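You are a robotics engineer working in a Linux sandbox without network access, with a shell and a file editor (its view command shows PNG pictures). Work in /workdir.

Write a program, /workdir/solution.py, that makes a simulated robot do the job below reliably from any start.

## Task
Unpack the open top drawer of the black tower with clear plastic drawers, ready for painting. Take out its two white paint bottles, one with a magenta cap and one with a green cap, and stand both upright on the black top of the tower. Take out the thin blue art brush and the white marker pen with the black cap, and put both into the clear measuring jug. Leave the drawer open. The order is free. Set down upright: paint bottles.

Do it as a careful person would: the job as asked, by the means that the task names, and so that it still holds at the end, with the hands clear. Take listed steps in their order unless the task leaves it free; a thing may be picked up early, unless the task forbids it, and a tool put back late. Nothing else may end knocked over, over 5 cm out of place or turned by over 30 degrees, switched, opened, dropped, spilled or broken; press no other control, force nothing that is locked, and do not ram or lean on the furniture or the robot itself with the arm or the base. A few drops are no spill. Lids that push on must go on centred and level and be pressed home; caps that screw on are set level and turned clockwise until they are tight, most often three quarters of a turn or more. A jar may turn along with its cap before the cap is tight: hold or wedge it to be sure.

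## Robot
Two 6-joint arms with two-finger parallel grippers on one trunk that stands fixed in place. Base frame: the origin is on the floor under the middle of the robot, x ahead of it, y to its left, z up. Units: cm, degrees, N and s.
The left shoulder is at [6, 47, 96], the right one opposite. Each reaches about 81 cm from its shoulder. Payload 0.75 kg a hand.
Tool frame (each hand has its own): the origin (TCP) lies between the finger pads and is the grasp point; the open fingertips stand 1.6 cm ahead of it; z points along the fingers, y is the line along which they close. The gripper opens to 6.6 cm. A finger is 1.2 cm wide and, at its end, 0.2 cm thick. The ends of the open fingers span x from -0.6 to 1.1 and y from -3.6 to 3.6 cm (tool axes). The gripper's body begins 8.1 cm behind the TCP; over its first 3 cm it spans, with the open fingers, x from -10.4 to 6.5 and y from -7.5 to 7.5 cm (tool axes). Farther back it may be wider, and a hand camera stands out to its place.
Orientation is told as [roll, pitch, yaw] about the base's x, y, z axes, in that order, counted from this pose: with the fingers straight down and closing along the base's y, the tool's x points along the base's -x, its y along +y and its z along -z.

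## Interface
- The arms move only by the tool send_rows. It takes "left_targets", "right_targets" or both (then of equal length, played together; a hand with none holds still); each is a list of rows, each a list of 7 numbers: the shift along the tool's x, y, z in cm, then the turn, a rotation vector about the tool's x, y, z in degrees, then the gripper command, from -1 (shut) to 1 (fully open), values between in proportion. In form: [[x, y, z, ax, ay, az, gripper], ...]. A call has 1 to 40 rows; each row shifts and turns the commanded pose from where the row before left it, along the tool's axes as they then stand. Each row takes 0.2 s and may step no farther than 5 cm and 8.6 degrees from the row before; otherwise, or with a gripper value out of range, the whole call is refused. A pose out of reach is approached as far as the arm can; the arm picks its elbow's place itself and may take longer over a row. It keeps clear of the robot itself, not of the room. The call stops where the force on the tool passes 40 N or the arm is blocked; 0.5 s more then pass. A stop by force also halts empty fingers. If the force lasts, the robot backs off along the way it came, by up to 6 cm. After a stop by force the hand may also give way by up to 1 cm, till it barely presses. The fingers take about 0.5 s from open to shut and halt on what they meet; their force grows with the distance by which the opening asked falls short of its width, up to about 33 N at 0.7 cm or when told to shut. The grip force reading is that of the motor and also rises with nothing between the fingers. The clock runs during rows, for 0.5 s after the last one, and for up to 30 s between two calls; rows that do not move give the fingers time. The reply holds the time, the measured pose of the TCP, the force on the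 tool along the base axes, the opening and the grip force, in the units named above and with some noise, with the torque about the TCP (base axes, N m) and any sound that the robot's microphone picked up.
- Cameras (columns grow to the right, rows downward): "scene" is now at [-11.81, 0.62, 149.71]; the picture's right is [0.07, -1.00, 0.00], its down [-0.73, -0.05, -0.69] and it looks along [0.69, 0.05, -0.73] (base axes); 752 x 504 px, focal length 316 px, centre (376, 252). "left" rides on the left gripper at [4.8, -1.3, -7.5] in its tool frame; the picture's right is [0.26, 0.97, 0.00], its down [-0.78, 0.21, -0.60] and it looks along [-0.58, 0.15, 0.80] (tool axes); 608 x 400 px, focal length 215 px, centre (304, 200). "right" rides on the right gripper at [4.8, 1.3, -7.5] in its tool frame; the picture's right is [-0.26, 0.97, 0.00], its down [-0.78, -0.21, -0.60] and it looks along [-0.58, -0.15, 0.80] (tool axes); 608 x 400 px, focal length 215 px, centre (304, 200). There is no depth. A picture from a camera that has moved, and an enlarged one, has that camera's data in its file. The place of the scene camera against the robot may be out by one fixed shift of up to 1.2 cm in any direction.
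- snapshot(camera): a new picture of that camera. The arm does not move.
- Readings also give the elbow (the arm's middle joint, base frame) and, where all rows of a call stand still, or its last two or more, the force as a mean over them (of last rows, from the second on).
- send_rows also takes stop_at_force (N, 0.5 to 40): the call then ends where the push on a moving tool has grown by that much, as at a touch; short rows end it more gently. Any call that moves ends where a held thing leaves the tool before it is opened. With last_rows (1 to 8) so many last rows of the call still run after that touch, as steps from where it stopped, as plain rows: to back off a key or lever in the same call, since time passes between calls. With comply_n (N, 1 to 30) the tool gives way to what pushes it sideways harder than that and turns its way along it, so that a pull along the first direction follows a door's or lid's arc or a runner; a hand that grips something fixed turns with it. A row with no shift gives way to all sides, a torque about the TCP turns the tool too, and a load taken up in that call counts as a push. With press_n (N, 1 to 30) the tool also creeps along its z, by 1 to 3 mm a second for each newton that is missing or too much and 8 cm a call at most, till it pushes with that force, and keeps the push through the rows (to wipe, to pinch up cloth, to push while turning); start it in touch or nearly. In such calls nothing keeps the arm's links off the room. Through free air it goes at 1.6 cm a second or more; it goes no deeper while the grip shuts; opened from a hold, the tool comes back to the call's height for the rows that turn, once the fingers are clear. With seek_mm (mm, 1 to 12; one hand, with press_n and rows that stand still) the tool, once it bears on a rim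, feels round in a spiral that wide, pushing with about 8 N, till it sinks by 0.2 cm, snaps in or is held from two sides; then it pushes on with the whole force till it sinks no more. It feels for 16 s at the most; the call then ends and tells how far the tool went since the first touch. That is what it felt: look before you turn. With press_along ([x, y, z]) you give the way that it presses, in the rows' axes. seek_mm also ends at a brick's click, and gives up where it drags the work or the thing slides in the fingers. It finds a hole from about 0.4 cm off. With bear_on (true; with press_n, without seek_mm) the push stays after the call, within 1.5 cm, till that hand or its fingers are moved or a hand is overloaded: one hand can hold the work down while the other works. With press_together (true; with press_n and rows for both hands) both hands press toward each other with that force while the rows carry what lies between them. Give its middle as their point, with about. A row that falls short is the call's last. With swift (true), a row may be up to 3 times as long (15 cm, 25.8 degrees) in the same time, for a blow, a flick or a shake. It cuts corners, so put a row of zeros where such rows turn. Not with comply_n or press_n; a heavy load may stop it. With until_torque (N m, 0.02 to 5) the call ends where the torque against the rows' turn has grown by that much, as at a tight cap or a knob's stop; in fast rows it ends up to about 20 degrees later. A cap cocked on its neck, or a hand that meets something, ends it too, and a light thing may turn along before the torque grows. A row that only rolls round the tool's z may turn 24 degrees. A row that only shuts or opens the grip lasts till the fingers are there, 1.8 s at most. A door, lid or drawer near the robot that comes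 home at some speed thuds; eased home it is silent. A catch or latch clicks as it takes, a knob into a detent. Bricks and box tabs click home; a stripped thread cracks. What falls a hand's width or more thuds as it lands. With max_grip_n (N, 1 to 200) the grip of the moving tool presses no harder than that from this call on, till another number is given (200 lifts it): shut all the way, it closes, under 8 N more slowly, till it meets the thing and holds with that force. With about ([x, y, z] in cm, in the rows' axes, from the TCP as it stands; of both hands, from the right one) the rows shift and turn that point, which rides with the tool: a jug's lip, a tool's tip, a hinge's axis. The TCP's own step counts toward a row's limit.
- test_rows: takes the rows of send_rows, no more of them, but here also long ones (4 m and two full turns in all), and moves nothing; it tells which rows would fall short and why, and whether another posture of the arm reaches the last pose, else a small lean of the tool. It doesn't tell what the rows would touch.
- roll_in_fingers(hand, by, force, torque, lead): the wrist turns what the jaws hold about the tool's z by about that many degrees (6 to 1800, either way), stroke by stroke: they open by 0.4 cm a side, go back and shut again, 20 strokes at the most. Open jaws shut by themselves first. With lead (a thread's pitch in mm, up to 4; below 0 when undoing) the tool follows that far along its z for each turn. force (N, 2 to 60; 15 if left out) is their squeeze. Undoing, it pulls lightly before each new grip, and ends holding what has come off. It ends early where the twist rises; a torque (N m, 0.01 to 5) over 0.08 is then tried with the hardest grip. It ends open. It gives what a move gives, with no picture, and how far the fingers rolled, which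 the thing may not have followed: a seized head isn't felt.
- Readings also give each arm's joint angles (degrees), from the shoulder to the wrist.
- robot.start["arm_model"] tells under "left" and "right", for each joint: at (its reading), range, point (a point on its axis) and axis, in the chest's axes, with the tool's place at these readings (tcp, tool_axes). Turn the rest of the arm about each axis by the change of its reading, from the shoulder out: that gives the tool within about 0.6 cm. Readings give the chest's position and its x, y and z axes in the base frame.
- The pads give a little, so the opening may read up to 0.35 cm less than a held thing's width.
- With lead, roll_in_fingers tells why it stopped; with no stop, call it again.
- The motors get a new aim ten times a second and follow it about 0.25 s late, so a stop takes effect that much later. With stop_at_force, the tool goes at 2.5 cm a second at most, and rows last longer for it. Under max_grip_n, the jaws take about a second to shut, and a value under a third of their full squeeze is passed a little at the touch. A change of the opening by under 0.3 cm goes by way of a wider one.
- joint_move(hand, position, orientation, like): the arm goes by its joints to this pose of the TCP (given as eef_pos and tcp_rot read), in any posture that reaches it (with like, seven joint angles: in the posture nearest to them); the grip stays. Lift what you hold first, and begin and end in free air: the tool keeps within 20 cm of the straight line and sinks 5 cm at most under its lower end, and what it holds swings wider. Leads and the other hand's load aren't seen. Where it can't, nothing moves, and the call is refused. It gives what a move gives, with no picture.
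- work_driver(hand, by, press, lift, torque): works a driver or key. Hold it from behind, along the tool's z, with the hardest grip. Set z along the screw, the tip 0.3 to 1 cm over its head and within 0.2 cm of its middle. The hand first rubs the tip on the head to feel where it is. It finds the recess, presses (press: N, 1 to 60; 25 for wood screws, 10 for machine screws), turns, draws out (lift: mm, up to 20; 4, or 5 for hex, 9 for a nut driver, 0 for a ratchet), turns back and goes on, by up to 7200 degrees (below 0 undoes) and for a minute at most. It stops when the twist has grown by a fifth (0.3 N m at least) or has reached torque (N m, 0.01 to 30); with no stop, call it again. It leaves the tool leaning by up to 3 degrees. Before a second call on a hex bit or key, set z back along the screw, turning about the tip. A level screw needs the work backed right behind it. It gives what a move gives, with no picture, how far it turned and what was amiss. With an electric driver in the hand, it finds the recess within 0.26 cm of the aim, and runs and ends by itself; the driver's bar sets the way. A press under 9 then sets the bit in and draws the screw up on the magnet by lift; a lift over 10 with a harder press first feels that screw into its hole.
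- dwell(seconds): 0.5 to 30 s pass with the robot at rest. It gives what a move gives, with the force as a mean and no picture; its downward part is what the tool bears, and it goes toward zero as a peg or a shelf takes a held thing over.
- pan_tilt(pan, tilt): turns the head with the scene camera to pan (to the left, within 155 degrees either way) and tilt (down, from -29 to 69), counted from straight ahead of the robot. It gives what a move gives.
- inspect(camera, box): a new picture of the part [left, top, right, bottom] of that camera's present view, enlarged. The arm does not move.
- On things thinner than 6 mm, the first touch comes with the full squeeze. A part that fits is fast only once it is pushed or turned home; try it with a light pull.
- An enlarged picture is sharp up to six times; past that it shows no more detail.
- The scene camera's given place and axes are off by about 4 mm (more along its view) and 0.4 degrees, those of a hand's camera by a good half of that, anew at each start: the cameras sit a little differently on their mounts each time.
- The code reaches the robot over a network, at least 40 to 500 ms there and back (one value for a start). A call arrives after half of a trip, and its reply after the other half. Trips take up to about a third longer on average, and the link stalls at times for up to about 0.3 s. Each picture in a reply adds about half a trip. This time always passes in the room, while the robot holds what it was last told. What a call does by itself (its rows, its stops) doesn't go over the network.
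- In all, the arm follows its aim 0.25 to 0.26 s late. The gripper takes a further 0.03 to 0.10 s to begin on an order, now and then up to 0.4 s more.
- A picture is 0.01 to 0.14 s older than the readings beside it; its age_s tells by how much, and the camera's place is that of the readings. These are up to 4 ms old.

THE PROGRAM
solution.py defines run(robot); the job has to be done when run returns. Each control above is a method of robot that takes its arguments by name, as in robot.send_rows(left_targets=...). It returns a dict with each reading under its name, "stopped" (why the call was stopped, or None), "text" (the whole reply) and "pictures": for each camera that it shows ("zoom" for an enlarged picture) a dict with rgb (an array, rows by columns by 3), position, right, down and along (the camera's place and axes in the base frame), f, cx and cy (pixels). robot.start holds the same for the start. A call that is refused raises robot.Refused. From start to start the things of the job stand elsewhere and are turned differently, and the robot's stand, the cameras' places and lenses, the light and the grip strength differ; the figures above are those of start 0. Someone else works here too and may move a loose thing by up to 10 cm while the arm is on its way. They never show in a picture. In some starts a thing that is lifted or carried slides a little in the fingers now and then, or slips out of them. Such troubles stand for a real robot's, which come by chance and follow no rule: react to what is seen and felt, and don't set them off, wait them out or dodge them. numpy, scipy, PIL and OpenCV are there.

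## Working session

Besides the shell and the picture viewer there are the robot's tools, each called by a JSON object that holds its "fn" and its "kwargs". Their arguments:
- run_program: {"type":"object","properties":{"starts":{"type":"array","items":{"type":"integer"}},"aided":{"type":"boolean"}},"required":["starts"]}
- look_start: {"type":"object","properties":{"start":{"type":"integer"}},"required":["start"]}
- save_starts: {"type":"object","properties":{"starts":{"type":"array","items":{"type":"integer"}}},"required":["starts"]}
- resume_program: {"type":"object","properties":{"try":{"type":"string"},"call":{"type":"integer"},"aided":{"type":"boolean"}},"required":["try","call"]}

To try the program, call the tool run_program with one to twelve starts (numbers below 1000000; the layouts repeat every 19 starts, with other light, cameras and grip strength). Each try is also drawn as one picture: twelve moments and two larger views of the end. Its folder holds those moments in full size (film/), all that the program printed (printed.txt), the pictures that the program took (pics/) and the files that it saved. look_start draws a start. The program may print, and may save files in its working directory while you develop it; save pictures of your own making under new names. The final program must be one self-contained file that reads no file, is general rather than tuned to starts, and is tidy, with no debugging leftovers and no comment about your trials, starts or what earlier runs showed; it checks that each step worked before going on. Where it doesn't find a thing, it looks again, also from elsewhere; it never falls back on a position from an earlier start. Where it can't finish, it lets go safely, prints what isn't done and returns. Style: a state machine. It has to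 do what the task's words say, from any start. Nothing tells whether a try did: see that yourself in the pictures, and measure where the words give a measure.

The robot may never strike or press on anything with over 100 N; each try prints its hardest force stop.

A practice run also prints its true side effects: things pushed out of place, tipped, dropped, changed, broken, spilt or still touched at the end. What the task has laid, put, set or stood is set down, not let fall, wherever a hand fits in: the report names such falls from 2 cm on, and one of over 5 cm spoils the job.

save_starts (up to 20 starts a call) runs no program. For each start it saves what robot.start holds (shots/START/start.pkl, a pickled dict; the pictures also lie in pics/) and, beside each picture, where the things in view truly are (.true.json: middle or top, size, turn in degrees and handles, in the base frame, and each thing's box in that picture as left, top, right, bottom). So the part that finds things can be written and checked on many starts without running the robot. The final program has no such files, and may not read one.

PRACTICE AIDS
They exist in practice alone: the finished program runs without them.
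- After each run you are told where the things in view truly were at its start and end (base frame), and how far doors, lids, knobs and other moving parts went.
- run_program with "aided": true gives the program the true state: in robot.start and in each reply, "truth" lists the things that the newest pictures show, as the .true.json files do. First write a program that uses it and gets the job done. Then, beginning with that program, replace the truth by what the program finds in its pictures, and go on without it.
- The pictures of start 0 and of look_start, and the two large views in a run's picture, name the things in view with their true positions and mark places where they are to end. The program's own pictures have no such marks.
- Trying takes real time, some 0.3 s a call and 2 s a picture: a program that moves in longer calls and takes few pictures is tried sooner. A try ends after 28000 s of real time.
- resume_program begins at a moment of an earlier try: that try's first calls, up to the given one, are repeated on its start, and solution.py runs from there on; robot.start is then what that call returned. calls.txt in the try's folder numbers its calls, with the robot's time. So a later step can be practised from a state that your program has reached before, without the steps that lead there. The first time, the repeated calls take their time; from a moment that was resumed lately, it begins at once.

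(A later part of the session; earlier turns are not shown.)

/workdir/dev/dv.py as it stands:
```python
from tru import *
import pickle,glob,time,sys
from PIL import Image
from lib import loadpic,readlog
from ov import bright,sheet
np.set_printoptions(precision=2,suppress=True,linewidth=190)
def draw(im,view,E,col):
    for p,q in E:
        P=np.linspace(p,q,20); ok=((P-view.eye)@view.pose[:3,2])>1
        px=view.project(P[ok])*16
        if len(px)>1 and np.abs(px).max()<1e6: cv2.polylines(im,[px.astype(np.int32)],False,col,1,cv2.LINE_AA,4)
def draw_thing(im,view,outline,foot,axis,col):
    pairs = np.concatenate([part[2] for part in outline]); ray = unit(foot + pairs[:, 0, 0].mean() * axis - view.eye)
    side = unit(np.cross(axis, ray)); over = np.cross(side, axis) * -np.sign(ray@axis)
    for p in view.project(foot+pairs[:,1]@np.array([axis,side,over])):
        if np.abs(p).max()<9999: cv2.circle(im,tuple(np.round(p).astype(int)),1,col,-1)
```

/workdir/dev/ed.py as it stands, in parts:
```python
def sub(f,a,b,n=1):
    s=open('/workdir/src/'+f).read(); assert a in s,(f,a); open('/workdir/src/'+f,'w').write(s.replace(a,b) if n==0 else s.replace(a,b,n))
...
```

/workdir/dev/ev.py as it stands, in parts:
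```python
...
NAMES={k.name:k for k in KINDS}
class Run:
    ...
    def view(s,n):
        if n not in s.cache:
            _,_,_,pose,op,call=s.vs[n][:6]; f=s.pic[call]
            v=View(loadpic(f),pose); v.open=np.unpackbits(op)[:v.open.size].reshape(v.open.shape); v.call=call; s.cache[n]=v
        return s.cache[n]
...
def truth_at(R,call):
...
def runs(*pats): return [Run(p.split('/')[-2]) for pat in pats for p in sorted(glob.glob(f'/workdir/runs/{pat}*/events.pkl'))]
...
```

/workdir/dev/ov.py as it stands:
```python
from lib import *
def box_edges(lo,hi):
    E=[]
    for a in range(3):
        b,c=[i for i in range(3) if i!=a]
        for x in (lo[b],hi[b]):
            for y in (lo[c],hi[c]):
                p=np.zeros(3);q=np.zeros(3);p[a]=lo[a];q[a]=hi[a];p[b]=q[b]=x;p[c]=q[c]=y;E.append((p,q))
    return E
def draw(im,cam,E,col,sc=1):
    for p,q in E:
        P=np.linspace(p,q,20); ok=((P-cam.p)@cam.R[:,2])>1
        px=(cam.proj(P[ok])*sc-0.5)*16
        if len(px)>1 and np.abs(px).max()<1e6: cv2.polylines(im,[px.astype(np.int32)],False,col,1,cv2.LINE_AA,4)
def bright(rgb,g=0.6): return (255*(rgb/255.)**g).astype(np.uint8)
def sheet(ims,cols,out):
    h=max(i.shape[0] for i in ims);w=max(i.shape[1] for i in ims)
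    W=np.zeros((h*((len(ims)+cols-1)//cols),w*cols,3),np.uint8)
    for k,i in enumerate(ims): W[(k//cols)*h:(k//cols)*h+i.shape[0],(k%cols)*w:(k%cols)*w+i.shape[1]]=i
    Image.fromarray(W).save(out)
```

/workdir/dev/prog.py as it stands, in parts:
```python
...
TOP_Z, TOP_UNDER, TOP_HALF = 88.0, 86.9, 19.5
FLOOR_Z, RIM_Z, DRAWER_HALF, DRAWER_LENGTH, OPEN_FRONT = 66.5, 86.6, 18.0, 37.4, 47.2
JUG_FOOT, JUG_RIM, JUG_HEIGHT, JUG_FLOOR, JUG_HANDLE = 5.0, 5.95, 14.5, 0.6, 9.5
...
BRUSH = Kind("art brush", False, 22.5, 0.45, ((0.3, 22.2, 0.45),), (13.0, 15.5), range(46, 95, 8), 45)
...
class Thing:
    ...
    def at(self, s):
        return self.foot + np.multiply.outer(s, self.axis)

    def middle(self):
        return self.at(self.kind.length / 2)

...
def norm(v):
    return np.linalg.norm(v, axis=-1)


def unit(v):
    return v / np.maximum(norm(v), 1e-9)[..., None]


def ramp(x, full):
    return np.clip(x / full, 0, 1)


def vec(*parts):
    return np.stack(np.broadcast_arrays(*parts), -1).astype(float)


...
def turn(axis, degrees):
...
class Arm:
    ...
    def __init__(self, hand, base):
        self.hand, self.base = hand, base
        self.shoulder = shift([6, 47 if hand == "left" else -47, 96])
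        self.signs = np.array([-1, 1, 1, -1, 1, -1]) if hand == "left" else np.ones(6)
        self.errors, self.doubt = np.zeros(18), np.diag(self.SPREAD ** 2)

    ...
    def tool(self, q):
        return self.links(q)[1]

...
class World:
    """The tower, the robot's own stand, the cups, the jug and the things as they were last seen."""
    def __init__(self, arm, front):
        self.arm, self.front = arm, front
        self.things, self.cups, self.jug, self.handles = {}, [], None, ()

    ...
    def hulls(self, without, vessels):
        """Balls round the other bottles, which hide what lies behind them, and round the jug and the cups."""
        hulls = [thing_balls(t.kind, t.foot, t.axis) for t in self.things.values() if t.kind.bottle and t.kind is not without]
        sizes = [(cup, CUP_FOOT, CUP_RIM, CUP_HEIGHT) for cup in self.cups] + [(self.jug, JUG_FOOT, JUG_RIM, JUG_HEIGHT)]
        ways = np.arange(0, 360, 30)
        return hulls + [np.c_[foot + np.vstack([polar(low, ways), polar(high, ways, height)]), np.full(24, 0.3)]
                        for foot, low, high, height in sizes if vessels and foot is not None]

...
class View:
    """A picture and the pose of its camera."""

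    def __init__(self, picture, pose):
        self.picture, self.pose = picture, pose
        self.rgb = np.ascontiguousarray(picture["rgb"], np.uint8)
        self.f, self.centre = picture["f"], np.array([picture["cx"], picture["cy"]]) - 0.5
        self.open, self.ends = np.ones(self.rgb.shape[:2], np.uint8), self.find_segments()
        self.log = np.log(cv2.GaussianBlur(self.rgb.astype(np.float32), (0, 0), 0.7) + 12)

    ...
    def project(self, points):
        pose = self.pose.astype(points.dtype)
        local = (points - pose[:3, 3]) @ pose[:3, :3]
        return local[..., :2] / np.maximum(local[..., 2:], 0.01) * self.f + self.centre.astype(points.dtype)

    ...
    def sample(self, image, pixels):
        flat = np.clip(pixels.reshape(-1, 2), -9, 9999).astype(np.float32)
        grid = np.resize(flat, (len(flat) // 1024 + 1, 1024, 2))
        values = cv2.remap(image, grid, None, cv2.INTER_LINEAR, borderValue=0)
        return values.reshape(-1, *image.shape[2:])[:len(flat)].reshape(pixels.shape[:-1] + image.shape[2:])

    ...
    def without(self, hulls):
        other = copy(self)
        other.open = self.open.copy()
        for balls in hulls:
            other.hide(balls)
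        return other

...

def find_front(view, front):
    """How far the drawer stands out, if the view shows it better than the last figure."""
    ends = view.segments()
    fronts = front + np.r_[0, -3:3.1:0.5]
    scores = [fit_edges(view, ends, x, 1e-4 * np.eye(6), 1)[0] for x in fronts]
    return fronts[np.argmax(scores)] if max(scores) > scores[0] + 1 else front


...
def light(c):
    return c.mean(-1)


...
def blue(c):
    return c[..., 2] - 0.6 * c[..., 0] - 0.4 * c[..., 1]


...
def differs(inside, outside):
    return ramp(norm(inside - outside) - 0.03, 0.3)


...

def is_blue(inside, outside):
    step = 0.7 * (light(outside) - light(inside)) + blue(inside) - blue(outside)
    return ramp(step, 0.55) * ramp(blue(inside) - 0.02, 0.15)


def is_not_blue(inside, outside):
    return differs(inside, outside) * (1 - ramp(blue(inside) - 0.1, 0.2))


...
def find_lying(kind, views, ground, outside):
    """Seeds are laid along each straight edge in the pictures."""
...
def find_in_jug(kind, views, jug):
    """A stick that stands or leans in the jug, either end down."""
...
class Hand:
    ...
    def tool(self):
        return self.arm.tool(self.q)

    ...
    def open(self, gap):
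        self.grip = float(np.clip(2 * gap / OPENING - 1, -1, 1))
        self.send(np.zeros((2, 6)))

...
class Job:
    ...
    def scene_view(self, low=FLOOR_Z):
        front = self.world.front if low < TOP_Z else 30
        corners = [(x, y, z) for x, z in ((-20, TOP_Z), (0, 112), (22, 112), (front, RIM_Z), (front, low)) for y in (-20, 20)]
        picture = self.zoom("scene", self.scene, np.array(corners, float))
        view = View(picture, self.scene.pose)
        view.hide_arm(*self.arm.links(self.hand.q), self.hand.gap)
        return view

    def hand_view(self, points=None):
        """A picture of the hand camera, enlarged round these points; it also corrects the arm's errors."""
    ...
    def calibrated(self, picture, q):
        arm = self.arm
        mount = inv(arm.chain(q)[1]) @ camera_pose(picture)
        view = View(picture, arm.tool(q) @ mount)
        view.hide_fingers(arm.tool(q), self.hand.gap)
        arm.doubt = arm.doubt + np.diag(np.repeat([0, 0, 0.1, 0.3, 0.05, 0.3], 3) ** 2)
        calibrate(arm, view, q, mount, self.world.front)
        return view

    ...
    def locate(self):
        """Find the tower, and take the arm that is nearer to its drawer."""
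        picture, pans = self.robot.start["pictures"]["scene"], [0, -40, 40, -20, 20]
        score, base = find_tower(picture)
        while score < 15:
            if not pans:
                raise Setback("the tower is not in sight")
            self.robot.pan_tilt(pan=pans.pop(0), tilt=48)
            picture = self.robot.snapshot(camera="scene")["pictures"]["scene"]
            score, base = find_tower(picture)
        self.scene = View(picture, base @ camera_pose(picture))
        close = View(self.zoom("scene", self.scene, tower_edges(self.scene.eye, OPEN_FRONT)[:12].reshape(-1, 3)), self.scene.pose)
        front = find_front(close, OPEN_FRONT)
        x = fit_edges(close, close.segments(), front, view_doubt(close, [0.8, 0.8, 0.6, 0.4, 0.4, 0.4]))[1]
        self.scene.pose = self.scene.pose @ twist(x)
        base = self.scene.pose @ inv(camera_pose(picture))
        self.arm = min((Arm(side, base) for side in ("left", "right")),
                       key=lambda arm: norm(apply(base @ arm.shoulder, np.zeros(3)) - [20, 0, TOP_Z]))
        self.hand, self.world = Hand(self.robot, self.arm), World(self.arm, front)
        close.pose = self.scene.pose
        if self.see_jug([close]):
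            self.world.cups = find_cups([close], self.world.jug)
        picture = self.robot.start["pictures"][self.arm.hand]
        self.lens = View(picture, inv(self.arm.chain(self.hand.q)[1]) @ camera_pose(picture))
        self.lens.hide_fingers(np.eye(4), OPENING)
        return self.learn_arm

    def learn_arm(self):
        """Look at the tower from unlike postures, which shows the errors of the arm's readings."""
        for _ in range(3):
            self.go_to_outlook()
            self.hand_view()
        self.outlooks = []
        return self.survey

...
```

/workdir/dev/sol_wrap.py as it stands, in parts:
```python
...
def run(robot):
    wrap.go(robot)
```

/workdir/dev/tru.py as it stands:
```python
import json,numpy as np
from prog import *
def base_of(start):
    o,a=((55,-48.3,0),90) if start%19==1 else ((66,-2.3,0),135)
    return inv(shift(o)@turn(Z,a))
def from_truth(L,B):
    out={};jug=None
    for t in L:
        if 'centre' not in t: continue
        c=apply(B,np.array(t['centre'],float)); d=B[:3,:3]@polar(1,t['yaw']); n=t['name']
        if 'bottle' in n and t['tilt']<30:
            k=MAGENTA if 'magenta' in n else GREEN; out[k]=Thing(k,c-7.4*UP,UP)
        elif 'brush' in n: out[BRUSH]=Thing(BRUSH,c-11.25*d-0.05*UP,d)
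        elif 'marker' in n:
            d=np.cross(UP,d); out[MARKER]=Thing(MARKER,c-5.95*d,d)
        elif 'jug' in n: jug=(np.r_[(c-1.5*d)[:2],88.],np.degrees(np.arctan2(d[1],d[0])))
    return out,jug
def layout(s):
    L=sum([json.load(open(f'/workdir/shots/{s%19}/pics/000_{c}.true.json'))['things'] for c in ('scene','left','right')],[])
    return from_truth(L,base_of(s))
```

View /workdir/v/a.png

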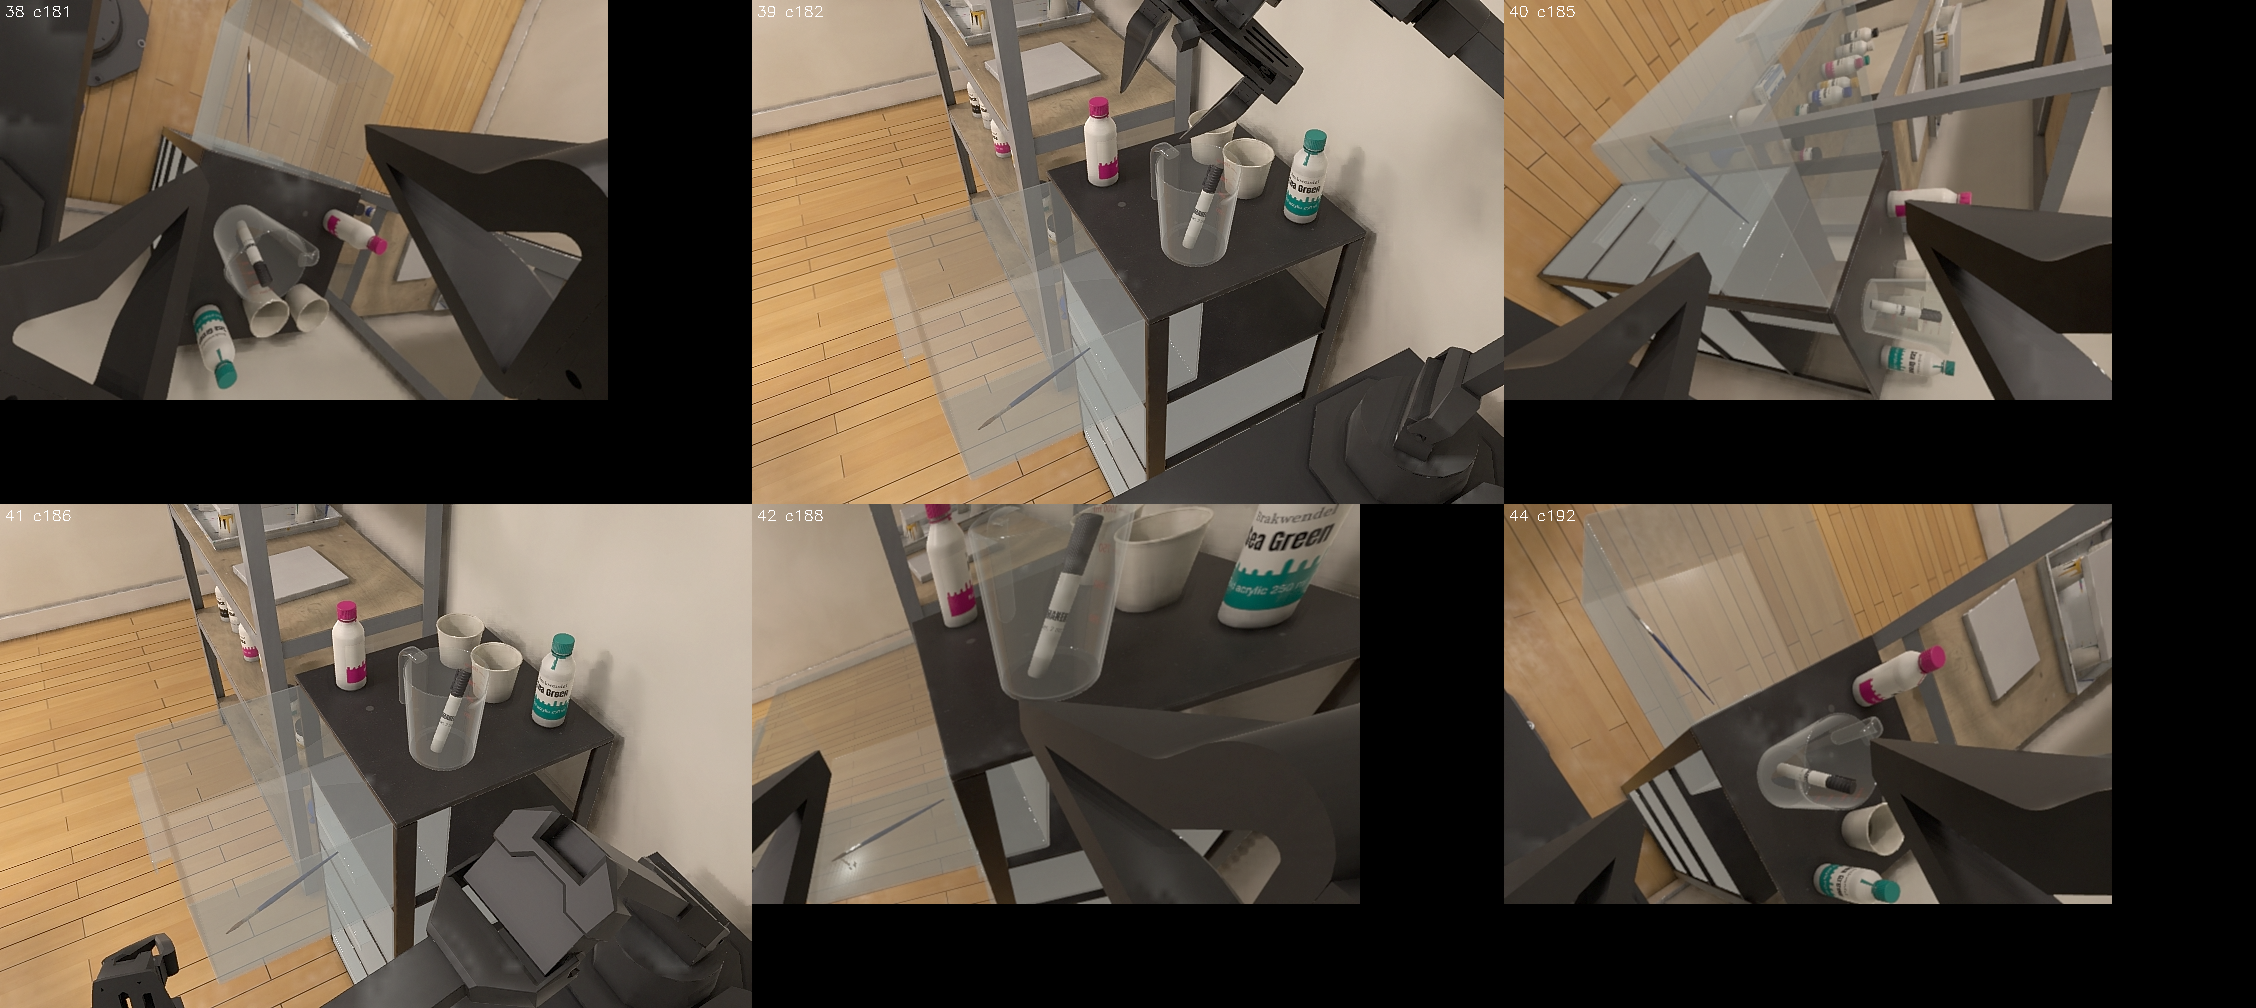

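```bash
cd /workdir/dev; cat > t_col.py <<'E'
from ev import *
np.set_printoptions(precision=2,suppress=True,linewidth=220)
import prog
def darkline(v,T):
    # refine the truth by darkest line
    best=None
    for dx in np.arange(-1.2,1.21,.1):
        for da in np.arange(-2,2.1,.5):
            ax=turn(Z,da)[:3,:3]@T.axis; side=unit(np.cross(ax,unit(T.at(9)-v.eye))); P=T.at(9)+dx*side+np.outer(np.arange(-4,6.1,1),ax)
            i=v.sample(v.log,v.project(P)); o=(v.sample(v.log,v.project(P+.8*side))+v.sample(v.log,v.project(P-.8*side)))/2
            seen=v.sample(v.open,v.project(P))>0
            if seen.mean()<.7: continue
            s=(.7*(light(o)-light(i))+blue(i)-blue(o))[seen].mean()
            if best is None or s>best[0]: best=(s,np.median(i[seen],0),np.median(o[seen],0))
    return best
for R in runs(*sys.argv[1:]):
    seen=set()
    for e in R.ev:
        if e[1]=='find' and e[2]=='find_lying' and e[3]=='art bru' or e[1]=='find' and e[2]=='find_lying' and e[3]=='art brush':
            if e[6][0]>80: continue
            T=truth_at(R,e[0])[0].get(BRUSH)
            if T is None or T.foot[2]>68: continue
            for n in e[4]:
                v=R.view(n); b=darkline(v,T)
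                g=vec(*np.mgrid[-17:17:1.,-17:17:1.],88).reshape(-1,3); px=v.project(g); c=v.sample(v.log,px)[v.sample(v.open,px)>0]
                top=np.median(c[light(c)<np.percentile(light(c),50)],0) if len(c)>50 else np.zeros(3)
                if b: print(R.run,n,'scene' if v.rgb.shape[1]>700 else 'hand ','score %.2f'%e[5][0],'step %.2f'%b[0],'blue in %.2f out %.2f'%(blue(b[1]),blue(b[2])),'dl %.2f'%(light(b[2])-light(b[1])),'in',b[1],'top %.2f'%blue(top),top)
E
python3 t_col.py 017_start39 017_start58 017_start26 | cut -c1-170
```

```text
017_start39 1 hand  score 0.76 step 0.58 blue in -0.07 out -0.27 dl 0.53 in [4.43 4.31 4.31] top -0.16 [3.8  3.71 3.61]
017_start39 2 scene score 0.76 step 0.97 blue in 0.39 out -0.16 dl 0.68 in [4.08 4.23 4.53] top -0.12 [3.91 3.81 3.75]
017_start39 8 hand  score 0.80 step 0.62 blue in -0.01 out -0.24 dl 0.52 in [4.36 4.29 4.32] top -0.16 [3.77 3.67 3.57]
017_start39 9 scene score 0.80 step 1.01 blue in 0.39 out -0.16 dl 0.70 in [4.06 4.21 4.51] top -0.13 [3.94 3.84 3.77]
017_start39 11 hand  score 0.77 step 0.55 blue in -0.06 out -0.25 dl 0.52 in [4.41 4.29 4.3 ] top -0.16 [3.78 3.68 3.58]
017_start39 12 scene score 0.77 step 1.01 blue in 0.39 out -0.17 dl 0.68 in [4.07 4.22 4.52] top -0.13 [3.94 3.84 3.77]
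017_start39 14 hand  score 0.79 step 0.52 blue in -0.06 out -0.25 dl 0.46 in [4.47 4.34 4.36] top -0.15 [3.78 3.67 3.58]
017_start39 15 scene score 0.79 step 1.01 blue in 0.39 out -0.17 dl 0.69 in [4.07 4.22 4.52] top -0.12 [3.94 3.84 3.77]
017_start39 21 hand  score 0.80 step 0.54 blue in -0.07 out -0.26 dl 0.49 in [4.42 4.28 4.3 ] top -0.13 [3.78 3.67 3.61]
017_start39 22 scene score 0.80 step 1.00 blue in 0.38 out -0.16 dl 0.68 in [4.08 4.22 4.52] top -0.12 [3.92 3.82 3.76]
017_start39 24 hand  score 0.82 step 0.58 blue in -0.11 out -0.28 dl 0.56 in [4.48 4.35 4.32] top -0.13 [3.9  3.79 3.73]
017_start39 25 scene score 0.82 step 1.02 blue in 0.41 out -0.14 dl 0.67 in [4.06 4.21 4.53] top -0.12 [3.92 3.82 3.76]
017_start39 33 hand  score 0.82 step 0.55 blue in -0.05 out -0.26 dl 0.50 in [4.47 4.35 4.37] top -0.12 [3.86 3.76 3.7 ]
017_start39 34 scene score 0.82 step 1.01 blue in 0.38 out -0.13 dl 0.67 in [4.09 4.21 4.52] top -0.12 [3.91 3.82 3.75]
017_start39 35 hand  score 0.90 step 1.04 blue in 0.42 out -0.06 dl 0.77 in [3.9  4.08 4.4 ] top 0.00 [0. 0. 0.]
017_start39 36 hand  score 0.88 step 1.04 blue in 0.46 out -0.06 dl 0.78 in [3.87 4.07 4.4 ] top 0.00 [0. 0. 0.]
017_start39 37 hand  score 0.97 step 1.01 blue in 0.46 out -0.06 dl 0.74 in [3.81 4.02 4.35] top 0.00 [0. 0. 0.]
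017_start39 38 hand  score 0.17 step 0.65 blue in 0.04 out -0.24 dl 0.55 in [4.3  4.22 4.31] top -0.15 [3.71 3.61 3.53]
017_start39 39 scene score 0.17 step 0.37 blue in 0.04 out -0.17 dl 0.30 in [4.63 4.64 4.67] top -0.12 [3.91 3.82 3.75]
017_start39 40 hand  score 0.14 step 0.28 blue in 0.03 out -0.05 dl 0.31 in [4.5  4.5  4.53] top -0.17 [4.24 4.15 4.04]
017_start39 41 scene score 0.14 step 0.37 blue in 0.04 out -0.17 dl 0.31 in [4.62 4.63 4.67] top -0.12 [3.91 3.82 3.75]
017_start39 42 hand  score 0.17 step 0.44 blue in -0.02 out -0.21 dl 0.38 in [4.44 4.42 4.41] top -0.15 [3.83 3.73 3.64]
017_start39 43 scene score 0.17 step 0.37 blue in 0.04 out -0.17 dl 0.31 in [4.63 4.63 4.67] top -0.12 [3.91 3.82 3.75]
017_start39 44 hand  score 0.36 step 0.84 blue in 0.12 out -0.27 dl 0.67 in [4.18 4.16 4.29] top -0.15 [3.71 3.6  3.52]
017_start39 45 scene score 0.36 step 0.37 blue in 0.04 out -0.17 dl 0.31 in [4.63 4.63 4.67] top -0.12 [3.91 3.82 3.75]
017_start58 1 hand  score 0.83 step 0.73 blue in 0.12 out -0.17 dl 0.68 in [4.28 4.22 4.37] top -0.06 [3.83 3.76 3.74]
017_start58 2 scene score 0.83 step 0.91 blue in 0.48 out -0.02 dl 0.67 in [3.93 4.16 4.5 ] top 0.00 [3.7 3.7 3.7]
017_start58 8 hand  score 0.89 step 0.78 blue in 0.16 out -0.13 dl 0.65 in [4.16 4.13 4.3 ] top -0.06 [3.7  3.62 3.61]
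017_start58 9 scene score 0.89 step 0.94 blue in 0.50 out -0.02 dl 0.67 in [3.91 4.16 4.51] top 0.01 [3.74 3.73 3.74]
017_start58 15 hand  score 0.84 step 0.73 blue in 0.12 out -0.17 dl 0.64 in [4.28 4.22 4.38] top -0.02 [3.8  3.72 3.75]
017_start58 16 scene score 0.84 step 0.94 blue in 0.49 out -0.03 dl 0.68 in [3.91 4.14 4.49] top 0.01 [3.71 3.71 3.72]
017_start58 18 hand  score 0.93 step 0.75 blue in 0.22 out -0.14 dl 0.63 in [4.21 4.22 4.43] top -0.04 [3.75 3.68 3.67]
017_start58 19 scene score 0.93 step 0.94 blue in 0.49 out -0.01 dl 0.68 in [3.9  4.13 4.48] top 0.01 [3.71 3.72 3.72]
017_start58 27 hand  score 0.87 step 0.66 blue in 0.09 out -0.16 dl 0.60 in [4.34 4.26 4.39] top -0.03 [3.79 3.71 3.73]
017_start58 28 scene score 0.87 step 0.93 blue in 0.48 out 0.00 dl 0.65 in [3.91 4.17 4.5 ] top 0.01 [3.7  3.71 3.71]
017_start58 29 hand  score 1.00 step 1.07 blue in 0.54 out 0.05 dl 0.81 in [3.81 4.04 4.44] top 0.00 [0. 0. 0.]
017_start26 1 hand  score 0.90 step 0.65 blue in 0.27 out 0.06 dl 0.63 in [4.1  4.2  4.41] top -0.05 [3.86 3.82 3.79]
017_start26 2 scene score 0.90 step 0.76 blue in 0.38 out -0.03 dl 0.59 in [3.98 4.1  4.4 ] top -0.05 [3.69 3.64 3.62]
017_start26 8 hand  score 0.96 step 0.74 blue in 0.41 out 0.06 dl 0.60 in [4.08 4.26 4.56] top -0.06 [3.96 3.9  3.88]
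017_start26 9 scene score 0.96 step 0.73 blue in 0.42 out -0.03 dl 0.46 in [4.07 4.24 4.56] top -0.06 [3.7  3.64 3.62]
017_start26 15 hand  score 0.93 step 0.67 blue in 0.34 out 0.07 dl 0.56 in [4.13 4.29 4.54] top -0.05 [3.82 3.78 3.75]
017_start26 16 scene score 0.93 step 0.73 blue in 0.41 out -0.03 dl 0.46 in [4.09 4.23 4.56] top -0.05 [3.69 3.64 3.61]
017_start26 24 hand  score 0.93 step 0.66 blue in 0.36 out 0.07 dl 0.56 in [4.08 4.23 4.5 ] top -0.05 [3.75 3.71 3.69]
017_start26 25 scene score 0.93 step 0.71 blue in 0.42 out -0.03 dl 0.46 in [4.08 4.22 4.56] top -0.06 [3.68 3.63 3.6 ]
017_start26 26 hand  score 0.92 step 1.01 blue in 0.55 out 0.07 dl 0.78 in [3.91 4.16 4.56] top 0.00 [0. 0. 0.]
017_start26 27 hand  score 0.97 step 0.81 blue in 0.43 out 0.06 dl 0.67 in [3.99 4.19 4.49] top -0.05 [3.98 3.91 3.9 ]
017_start26 28 scene score 0.97 step 0.69 blue in 0.40 out -0.00 dl 0.45 in [4.04 4.17 4.49] top -0.06 [3.68 3.64 3.6 ]
017_start26 29 hand  score 0.63 step 0.64 blue in 0.16 out -0.21 dl 0.40 in [4.6  4.64 4.78] top 0.00 [0. 0. 0.]
017_start26 30 hand  score 0.86 step 0.83 blue in 0.35 out -0.11 dl 0.55 in [4.17 4.26 4.56] top -0.03 [3.83 3.78 3.78]
017_start26 31 scene score 0.86 step 0.57 blue in 0.20 out -0.15 dl 0.32 in [4.43 4.49 4.65] top -0.06 [3.68 3.63 3.6 ]
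017_start26 32 hand  score 0.79 step 0.81 blue in 0.20 out -0.15 dl 0.54 in [4.49 4.52 4.7 ] top 0.00 [0. 0. 0.]
```

```bash
cd /workdir/dev; cat t_re.py; cat ed.py; cat dv.py | head -50; ls; ls ../shots | wc -l
```

```text
"re-run find_near / find_held / find_in_jug on logged views, against the truth"
from ev import *
np.set_printoptions(precision=1,suppress=True,linewidth=170)
what=sys.argv[1]; res={}
for R in runs(*sys.argv[2:]):
    for i,e in enumerate(R.ev):
        if e[1]!='find' or e[2]!=what: continue
        k=NAMES[e[3]]; vs=[R.view(n) for n in e[4]]; T=truth_at(R,e[0])[0].get(k)
        st=[s for s in R.ev[:i] if s[1]=='state'][-1]; nx=[s for s in R.ev[i:] if s[1]=='state'][0]
        if T is None or T.n<e[0]-1: continue
        if R.run.startswith('012_start16') and what=='find_in_jug' and e[0]>int(os.environ.get('CUT',150)): continue
        if what=='find_near': r=find_near(Thing(k,*st[4][k.name]),vs[0])
        elif what=='find_held': r=find_held(Thing(k,*st[7]),nx[8],vs)
        else:
            if T.middle()[2]<88: continue
            w=World(None,47.2); w.things={NAMES[n]:Thing(NAMES[n],*x) for n,x in nx[4].items()}
            r=find_in_jug(k,[v.without(w.hulls(None,False)) for v in vs],nx[5])
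        def err(r):
            f=Thing(k,r[1],r[2])
            if k is BRUSH and what!='find_near': return norm(f.middle()-T.middle()-0)
            if what=='find_near' and k.bottle: return norm(f.at(14.3)-T.at(14.3))
            return f.away_from(T) if T.sure else norm(f.middle()-T.middle())
        res.setdefault(k.name[:3] if not k.bottle else 'bot',[]).append((e[5][0],err(e[5]),r[0],err(r),R.start,e[0]))
for k,x in res.items():
    x=np.array(x); ok=x[:,0]>.3; print(k,len(x),'old err rms %.2f max %.1f'%(np.sqrt((x[ok,1]**2).mean()),x[ok,1].max()),'new rms %.2f max %.1f'%(np.sqrt((x[ok,3]**2).mean()),x[ok,3].max()),'low scores',np.sort(x[:,2])[:6].round(2).tolist())
    for r in x[np.argsort(-x[:,3])[:4]]: print('    old %.2f %.1f new %.2f %.1f start %d call %d'%tuple(r))
def sub(f,a,b,n=1):
    s=open('/workdir/src/'+f).read(); assert a in s,(f,a); open('/workdir/src/'+f,'w').write(s.replace(a,b) if n==0 else s.replace(a,b,n))
def between(f,a,b,new):
    s=open('/workdir/src/'+f).read(); i=s.index(a); j=s.index(b,i) if b else len(s); open('/workdir/src/'+f,'w').write(s[:i]+new+s[j:])
from tru import *
import pickle,glob,time,sys
from PIL import Image
from lib import loadpic,readlog
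from ov import bright,sheet
np.set_printoptions(precision=2,suppress=True,linewidth=190)
def draw(im,view,E,col):
    for p,q in E:
        P=np.linspace(p,q,20); ok=((P-view.eye)@view.pose[:3,2])>1
        px=view.project(P[ok])*16
        if len(px)>1 and np.abs(px).max()<1e6: cv2.polylines(im,[px.astype(np.int32)],False,col,1,cv2.LINE_AA,4)
def draw_thing(im,view,outline,foot,axis,col):
    pairs = np.concatenate([part[2] for part in outline]); ray = unit(foot + pairs[:, 0, 0].mean() * axis - view.eye)
    side = unit(np.cross(axis, ray)); over = np.cross(side, axis) * -np.sign(ray@axis)
    for p in view.project(foot+pairs[:,1]@np.array([axis,side,over])):
        if np.abs(p).max()<9999: cv2.circle(im,tuple(np.round(p).astype(int)),1,col,-1)
__pycache__
ba.npy
ba.py
ba2.py
br.py
build.py
dv.py
ed.py
edges.py
ev.py
lg.py
lg2.py
lib.py
o2.py
ov.py
prof.py
prog.py
sol_wrap.py
t1.py
t2.py
t_cal.py
t_cal2.py
t_cap.py
t_col.py
t_cup.py
t_det.py
t_drawer.py
t_fol.py
t_force.py
t_gap.py
t_held.py
t_held2.py
t_jug.py
t_near.py
t_near_what.py
t_out.py
t_p1.py
t_path.py
t_plan.py
t_re.py
t_slip.py
t_stiff.py
t_sur.py
t_takes.py
t_touch.py
t_tower.py
tr.sh
tru.py
wrap.py
19
```

```bash
cd /workdir/dev; cat > t_wb.py <<'E'
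from ev import *
np.set_printoptions(precision=2,suppress=True,linewidth=220)
def cast(c): return np.log(c/c.mean())
for R in runs('011','012','013','017'):
    out=[]
    e=[e for e in R.ev if e[1]=='find' and e[2]=='find_upright' and 'magenta' in e[3] and e[6][0]>80 and e[5][0]>.6]
    if not e: continue
    e=e[0]
    for n in e[4]:
        v=R.view(n); f=v.rgb.astype(np.float32)
        g=vec(*np.mgrid[-17:17:.5,-17:17:.5],88).reshape(-1,3); px=v.project(g); c=v.sample(f,px)[v.sample(v.open,px)>0]
        top=c[light(c)<=np.median(light(c))].mean(0)
        w=v.sample(f,v.project(e[5][1]+np.outer(np.arange(9.5,12,.3),UP)+2*unit((v.eye-e[5][1])*[1,1,0])))
        out+=['top',top.round(0),cast(top),'white',cast(np.median(w,0)),'|']
    print(R.run[4:].ljust(8),*out)
E
python3 t_wb.py
```

```text
start5   top [60. 49. 45.] [ 0.16 -0.05 -0.14] white [ 0.33 -0.28 -0.17] | top [32. 28. 25.] [ 0.11  0.   -0.13] white [ 0.06  0.02 -0.08] |
start6   top [58. 53. 57.] [ 0.03 -0.05  0.01] white [-0.   -0.02  0.02] | top [37. 35. 34.] [ 0.05 -0.02 -0.04] white [ 0.02  0.   -0.02] |
start10  top [46. 44. 42.] [ 0.04  0.01 -0.05] white [ 0.01  0.01 -0.02] | top [32. 32. 31.] [ 0.01  0.01 -0.02] white [-0.01  0.01 -0.  ] |
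start11  top [47. 41. 39.] [ 0.1  -0.03 -0.08] white [ 0.04  0.   -0.05] | top [31. 28. 27.] [ 0.08 -0.01 -0.07] white [ 0.04  0.   -0.04] |
start12  top [36. 33. 31.] [ 0.07 -0.   -0.07] white [ 0.04  0.   -0.04] | top [28. 26. 24.] [ 0.07 -0.01 -0.07] white [ 0.52 -0.89 -0.09] |
start13  top [41. 36. 33.] [ 0.12 -0.03 -0.1 ] white [ 0.05  0.01 -0.06] | top [33. 29. 26.] [ 0.11 -0.01 -0.12] white [ 0.08  0.01 -0.09] |
start14  top [45. 39. 38.] [ 0.09 -0.03 -0.07] white [ 0.04  0.01 -0.05] | top [30. 27. 25.] [ 0.09 -0.02 -0.08] white [ 0.05  0.01 -0.06] |
start15  top [46. 44. 41.] [ 0.05  0.01 -0.07] white [ 0.03  0.02 -0.05] | top [30. 28. 26.] [ 0.08 -0.   -0.09] white [ 0.05  0.02 -0.07] |
start16  top [44. 40. 36.] [ 0.1   0.   -0.11] white [ 0.06  0.01 -0.07] | top [30. 27. 24.] [ 0.1   0.   -0.12] white [ 0.05  0.01 -0.07] |
start17  top [54. 49. 47.] [ 0.08 -0.02 -0.06] white [ 0.05 -0.   -0.05] | top [38. 35. 34.] [ 0.07 -0.02 -0.06] white [ 0.05  0.   -0.06] |
start20  top [42. 39. 36.] [ 0.08  0.   -0.08] white [ 0.05  0.03 -0.09] | top [30. 28. 25.] [ 0.09 -0.   -0.1 ] white [ 0.04  0.02 -0.07] |
start7   top [42. 37. 36.] [ 0.09 -0.03 -0.06] white [ 0.04  0.   -0.04] | top [30. 27. 26.] [ 0.08 -0.01 -0.07] white [ 0.05  0.   -0.05] |
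start8   top [36. 31. 28.] [ 0.13 -0.03 -0.11] white [ 0.07  0.01 -0.08] | top [31. 28. 26.] [ 0.09 -0.01 -0.09] white [ 0.05  0.02 -0.07] |
start9   top [43. 40. 40.] [ 0.05 -0.03 -0.03] white [ 0.01  0.01 -0.02] | top [35. 31. 29.] [ 0.1  -0.02 -0.09] white [ 0.07  0.   -0.08] |
start16  top [47. 43. 38.] [ 0.1   0.   -0.11] white [ 0.06  0.01 -0.07] | top [30. 27. 24.] [ 0.1   0.01 -0.12] white [ 0.05  0.01 -0.07] |
start18  top [44. 37. 33.] [ 0.14 -0.02 -0.14] white [ 0.09  0.01 -0.11] | top [32. 28. 24.] [ 0.14 -0.01 -0.15] white [ 0.1   0.01 -0.12] |
start21  top [59. 52. 48.] [ 0.11 -0.02 -0.11] white [ 0.06  0.01 -0.08] | top [41. 38. 34.] [ 0.08  0.01 -0.1 ] white [ 0.05  0.03 -0.08] |
start26  top [45. 40. 40.] [ 0.08 -0.04 -0.05] white [ 0.03  0.   -0.03] | top [27. 25. 24.] [ 0.07 -0.02 -0.05] white [ 0.04  0.   -0.04] |
start30  top [36. 35. 34.] [ 0.04 -0.01 -0.04] white [-0.    0.02 -0.02] | top [29. 27. 25.] [ 0.07  0.01 -0.08] white [ 0.03  0.02 -0.05] |
start31  top [46. 45. 43.] [ 0.02  0.01 -0.03] white [ 0.    0.01 -0.01] | top [32. 29. 28.] [ 0.07 -0.02 -0.06] white [ 0.49 -0.78 -0.09] |
start32  top [37. 34. 33.] [ 0.08 -0.03 -0.06] white [ 0.03  0.01 -0.04] | top [35. 31. 29.] [ 0.1  -0.02 -0.09] white [ 0.06  0.   -0.07] |
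start33  top [44. 38. 37.] [ 0.1  -0.04 -0.07] white [ 0.05  0.   -0.06] | top [32. 28. 27.] [ 0.1  -0.03 -0.08] white [ 0.06 -0.   -0.06] |
start35  top [37. 34. 31.] [ 0.08  0.01 -0.09] white [ 0.04  0.01 -0.06] | top [29. 28. 26.] [ 0.05  0.   -0.05] white [ 0.01  0.01 -0.03] |
start36  top [52. 49. 47.] [ 0.05 -0.01 -0.05] white [ 0.03  0.   -0.03] | top [30. 28. 27.] [ 0.06 -0.   -0.06] white [ 0.04  0.01 -0.05] |
start39  top [38. 33. 30.] [ 0.13 -0.02 -0.12] white [ 0.09  0.01 -0.12] | top [40. 34. 31.] [ 0.13 -0.03 -0.12] white [ 0.08  0.   -0.09] |
start45  top [51. 46. 51.] [ 0.04 -0.07  0.03] white [-0.01 -0.02  0.03] | top [30. 30. 31.] [-0.01 -0.01  0.02] white [-0.03  0.01  0.02] |
start26  top [47. 41. 41.] [ 0.08 -0.04 -0.04] white [ 0.03  0.   -0.03] | top [27. 25. 24.] [ 0.07 -0.02 -0.05] white [ 0.05  0.   -0.05] |
start30  top [32. 30. 30.] [ 0.04 -0.01 -0.03] white [ 0.01  0.02 -0.03] | top [30. 28. 26.] [ 0.06  0.01 -0.07] white [ 0.05  0.02 -0.07] |
start36  top [46. 43. 41.] [ 0.05 -0.01 -0.05] white [ 0.03  0.   -0.03] | top [30. 28. 27.] [ 0.06 -0.   -0.06] white [ 0.03  0.01 -0.04] |
start39  top [32. 27. 24.] [ 0.14 -0.02 -0.14] white [ 0.1   0.01 -0.11] | top [39. 34. 31.] [ 0.13 -0.03 -0.12] white [ 0.07  0.   -0.08] |
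start42  top [38. 34. 30.] [ 0.1   0.01 -0.12] white [ 0.05  0.02 -0.08] | top [32. 28. 24.] [ 0.15 -0.01 -0.16] white [ 0.09  0.01 -0.1 ] |
start46  top [42. 38. 36.] [ 0.08 -0.01 -0.07] white [ 0.02  0.02 -0.04] | top [36. 33. 30.] [ 0.09 -0.   -0.09] white [ 0.04  0.01 -0.06] |
start49  top [43. 35. 32.] [ 0.16 -0.04 -0.15] white [ 0.09  0.01 -0.1 ] | top [34. 32. 29.] [ 0.08  0.01 -0.1 ] white [ 0.05  0.02 -0.08] |
start50  top [45. 40. 40.] [ 0.08 -0.05 -0.03] white [ 0.01  0.01 -0.02] | top [30. 27. 26.] [ 0.07 -0.03 -0.05] white [ 0.15 -0.12 -0.06] |
start51  top [50. 43. 40.] [ 0.11 -0.04 -0.09] white [ 0.06 -0.   -0.06] | top [36. 35. 35.] [ 0.02 -0.01 -0.02] white [ 0.01  0.   -0.01] |
start55  top [53. 50. 48.] [ 0.05 -0.   -0.05] white [ 0.02  0.01 -0.03] | top [27. 25. 23.] [ 0.09 -0.   -0.1 ] white [ 0.06  0.01 -0.08] |
start58  top [29. 25. 25.] [ 0.08 -0.04 -0.04] white [ 0.05 -0.01 -0.04] | top [30. 29. 30.] [ 0.01 -0.01 -0.  ] white [-0.02  0.02 -0.  ] |
start68  top [35. 31. 29.] [ 0.1  -0.03 -0.08] white [ 0.04  0.01 -0.05] | top [30. 27. 25.] [ 0.09 -0.03 -0.07] white [ 0.07 -0.01 -0.07] |
```

```bash
cd /workdir/dev; cp prog.py prog_old.py; cat > e1.py <<'E'
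from ed import *
sub('c_view.py','''    def __init__(self, picture, pose):
        self.picture, self.pose = picture, pose
''','''    def __init__(self, picture, pose, gains=1.0):
        self.pose, self.gains = pose, gains
''')
sub('c_view.py','''np.log(cv2.GaussianBlur(self.rgb.astype(np.float32), (0, 0), 0.7) + 12)''','''np.log(cv2.GaussianBlur((self.rgb * gains).astype(np.float32), (0, 0), 0.7) + 12)''')
sub('c_view.py','''def find_front(view, front):''','''def white_balance(view):
    """Gains that take out the camera's colour cast, as the nearly black top shows it."""
    pixels = view.project(vec(*np.mgrid[-17:17:0.5, -17:17:0.5], TOP_Z).reshape(-1, 3))
    colours = view.sample(view.rgb, pixels)[view.sample(view.open, pixels) > 0]
    if len(colours) < 500:
        return view.gains
    top = colours[light(colours) <= np.median(light(colours))].mean(0) / TOP_TINT + 1
    return np.clip(top.mean() / top, 0.8, 1.25)


def find_front(view, front):''')
sub('a_base.py','''FLOOR_Z, RIM_Z,''','''TOP_TINT = np.array([1.045, 0.98, 0.97])
FLOOR_Z, RIM_Z,''')
sub('d_find.py','''def is_blue(inside, outside):
    step = 0.7 * (light(outside) - light(inside)) + blue(inside) - blue(outside)
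    return ramp(step, 0.55) * ramp(blue(inside) - 0.02, 0.15)


def is_not_blue(inside, outside):
    return differs(inside, outside) * (1 - ramp(blue(inside) - 0.1, 0.2))
''','''def blueness(inside, outside):
    """A thin thing takes on some of the colour of a warm background."""
    return blue(inside) - 0.5 * np.minimum(blue(outside), 0)


def is_blue(inside, outside):
    step = 0.7 * (light(outside) - light(inside)) + blue(inside) - blue(outside)
    return ramp(step, 0.5) * ramp(blueness(inside, outside) - 0.07, 0.13)


def is_not_blue(inside, outside):
    return differs(inside, outside) * (1 - ramp(blueness(inside, outside) - 0.16, 0.2))
''')
sub('f_job.py','view = View(picture, self.scene.pose)\n        view.hide_arm','view = View(picture, self.scene.pose, self.scene.gains)\n        view.hide_arm')
sub('f_job.py','view = View(picture, arm.tool(q) @ mount)','view = View(picture, arm.tool(q) @ mount, self.lens.gains)')
sub('f_job.py','''        close.pose = self.scene.pose
''','''        close.pose, self.scene.gains = self.scene.pose, white_balance(self.scene)
''')
sub('f_job.py','''            self.hand_view()
        self.outlooks = []''','''            self.lens.gains = white_balance(self.hand_view())
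        self.outlooks = []''')
E
python3 e1.py; grep -n "\.picture" ../src/* *.py | grep -v prog; python3 build.py
cat > t_sc.py <<'E'
"true and false scores, old against new"
from ev import *
import prog_old as O, prog as N, copy
np.set_printoptions(precision=2,suppress=True,linewidth=200)
part=int(sys.argv[1]); rs=runs('011','012','013','017')[part::2]; out=[]
def bal(R,n,cache={}):
    v=R.view(n); cam=v.rgb.shape[1]
    if (R.run,cam) not in cache: cache[R.run,cam]=white_balance(R.view(1 if R.view(1).rgb.shape[1]==cam else 2))
    w=copy.copy(v); w.log=np.log(cv2.GaussianBlur((v.rgb*cache[R.run,cam]).astype(np.float32),(0,0),.7)+12); return w
for R in rs:
    for name in ('art brush','marker pen'):
        k=NAMES[name]; ko=[x for x in O.KINDS if x.name==name][0]
        E=[e for e in R.ev if e[1]=='find' and e[2]=='find_lying' and e[3]==name and e[6][0]<80 and len(e[4])==2]
        W=World(None,47.2); S=[s for s in R.ev if s[1]=='state']
        for e in E[:1]+E[-2:]:
            T,jug,_=truth_at(R,e[0]); T=T.get(k)
            if T is None: continue
            st=[s for s in S if s[0]>=e[0]][0]; W.things={NAMES[n]:Thing(NAMES[n],*x) for n,x in st[4].items()}; h=W.hulls(None,False)
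            vo=[R.view(n).without(h) for n in e[4]]; vn=[bal(R,n).without(h) for n in e[4]]
            here=T.middle()[2]<80; a=N.find_lying(k,vn,FLOOR_Z,W.in_drawer)
            err=norm(Thing(k,a[1],a[2]).middle()-T.middle()) if a[1] is not None else 99
            out.append((name,'drawer',here,e[5][0],a[0],err,R.run,e[0]))
            if e is E[0] or e is E[-1]:
                o=O.find_in_jug(ko,vo,st[5]); a=N.find_in_jug(k,vn,st[5])
                out.append((name,'jug',norm((T.middle()-st[5])[:2])<6 and not here,o[0],a[0],norm(Thing(k,a[1],a[2]).middle()-T.middle()),R.run,e[0]))
    R.cache.clear()
pickle.dump(out,open(f'/tmp/sc{part}.pkl','wb'))
E
cat > t_sc2.py <<'E'
import pickle,numpy as np
o=pickle.load(open('/tmp/sc0.pkl','rb'))+pickle.load(open('/tmp/sc1.pkl','rb'))
for name in ('art brush','marker pen'):
  for where in ('drawer','jug'):
    for here in (True,False):
        x=sorted([r for r in o if r[:3]==(name,where,here)],key=lambda r:r[4]*(1 if here else -1))
        old=sorted([r[3] for r in x],reverse=not here)
        print(name,where,here,len(x),'old',np.round(old[:5],2),'new',[(round(float(r[4]),2),r[6][-7:],r[7]) for r in x[:5]],'maxerr %.1f'%max(r[5] for r in x) if here else '')
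E
export OMP_NUM_THREADS=1; (python3 t_sc.py 0 & python3 t_sc.py 1; wait); python3 t_sc2.py
```

```text
e1.py:3:        self.picture, self.pose = picture, pose
t_cal2.py:30:                v=R.view(n); q=arm.joints(r); mount=inv(arm.chain(q)[1])@camera_pose(v.picture); w=copy(v)
1536 lines
art brush drawer True 76 old [0.17 0.36 0.46 0.53 0.63] new [(0.51, 'start49', 195), (0.51, 'start39', 189), (0.54, 'start18', 11), (0.56, 'start51', 10), (0.6, 'start49', 198)] maxerr 1.2
art brush drawer False 38 old [0.25 0.24 0.22 0.22 0.22] new [(0.24, 'start26', 151), (0.23, 'start26', 134), (0.23, 'start17', 130), (0.22, 'start13', 123), (0.22, 'start68', 135)] 
art brush jug True 34 old [0.5  0.52 0.58 0.59 0.6 ] new [(0.52, '_start5', 136), (0.54, 'start36', 139), (0.57, 'start45', 120), (0.61, 'start10', 126), (0.63, 'start36', 216)] maxerr 3.2
art brush jug False 42 old [0.29 0.28 0.27 0.26 0.24] new [(0.29, 'start39', 12), (0.29, 'start39', 193), (0.28, 'start20', 12), (0.28, 'start39', 12), (0.26, 'start58', 12)] 
marker pen drawer True 40 old [0.21 0.27 0.57 0.58 0.58] new [(0.29, 'start39', 198), (0.31, 'start39', 194), (0.57, 'start17', 10), (0.58, 'start50', 10), (0.59, 'start42', 11)] maxerr 94.4
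marker pen drawer False 74 old [0.33 0.32 0.32 0.32 0.32] new [(0.35, 'start18', 153), (0.34, '_start5', 133), (0.34, 'start50', 103), (0.32, 'start15', 93), (0.32, 'start31', 128)] 
marker pen jug True 36 old [0.51 0.56 0.58 0.63 0.65] new [(0.55, 'start16', 119), (0.56, 'start15', 119), (0.58, '_start5', 136), (0.64, 'start42', 123), (0.64, 'start31', 128)] maxerr 2.3
marker pen jug False 40 old [0.38 0.38 0.37 0.36 0.36] new [(0.4, 'start39', 198), (0.39, 'start39', 12), (0.39, 'start39', 12), (0.38, 'start30', 11), (0.37, 'start68', 11)] 
```

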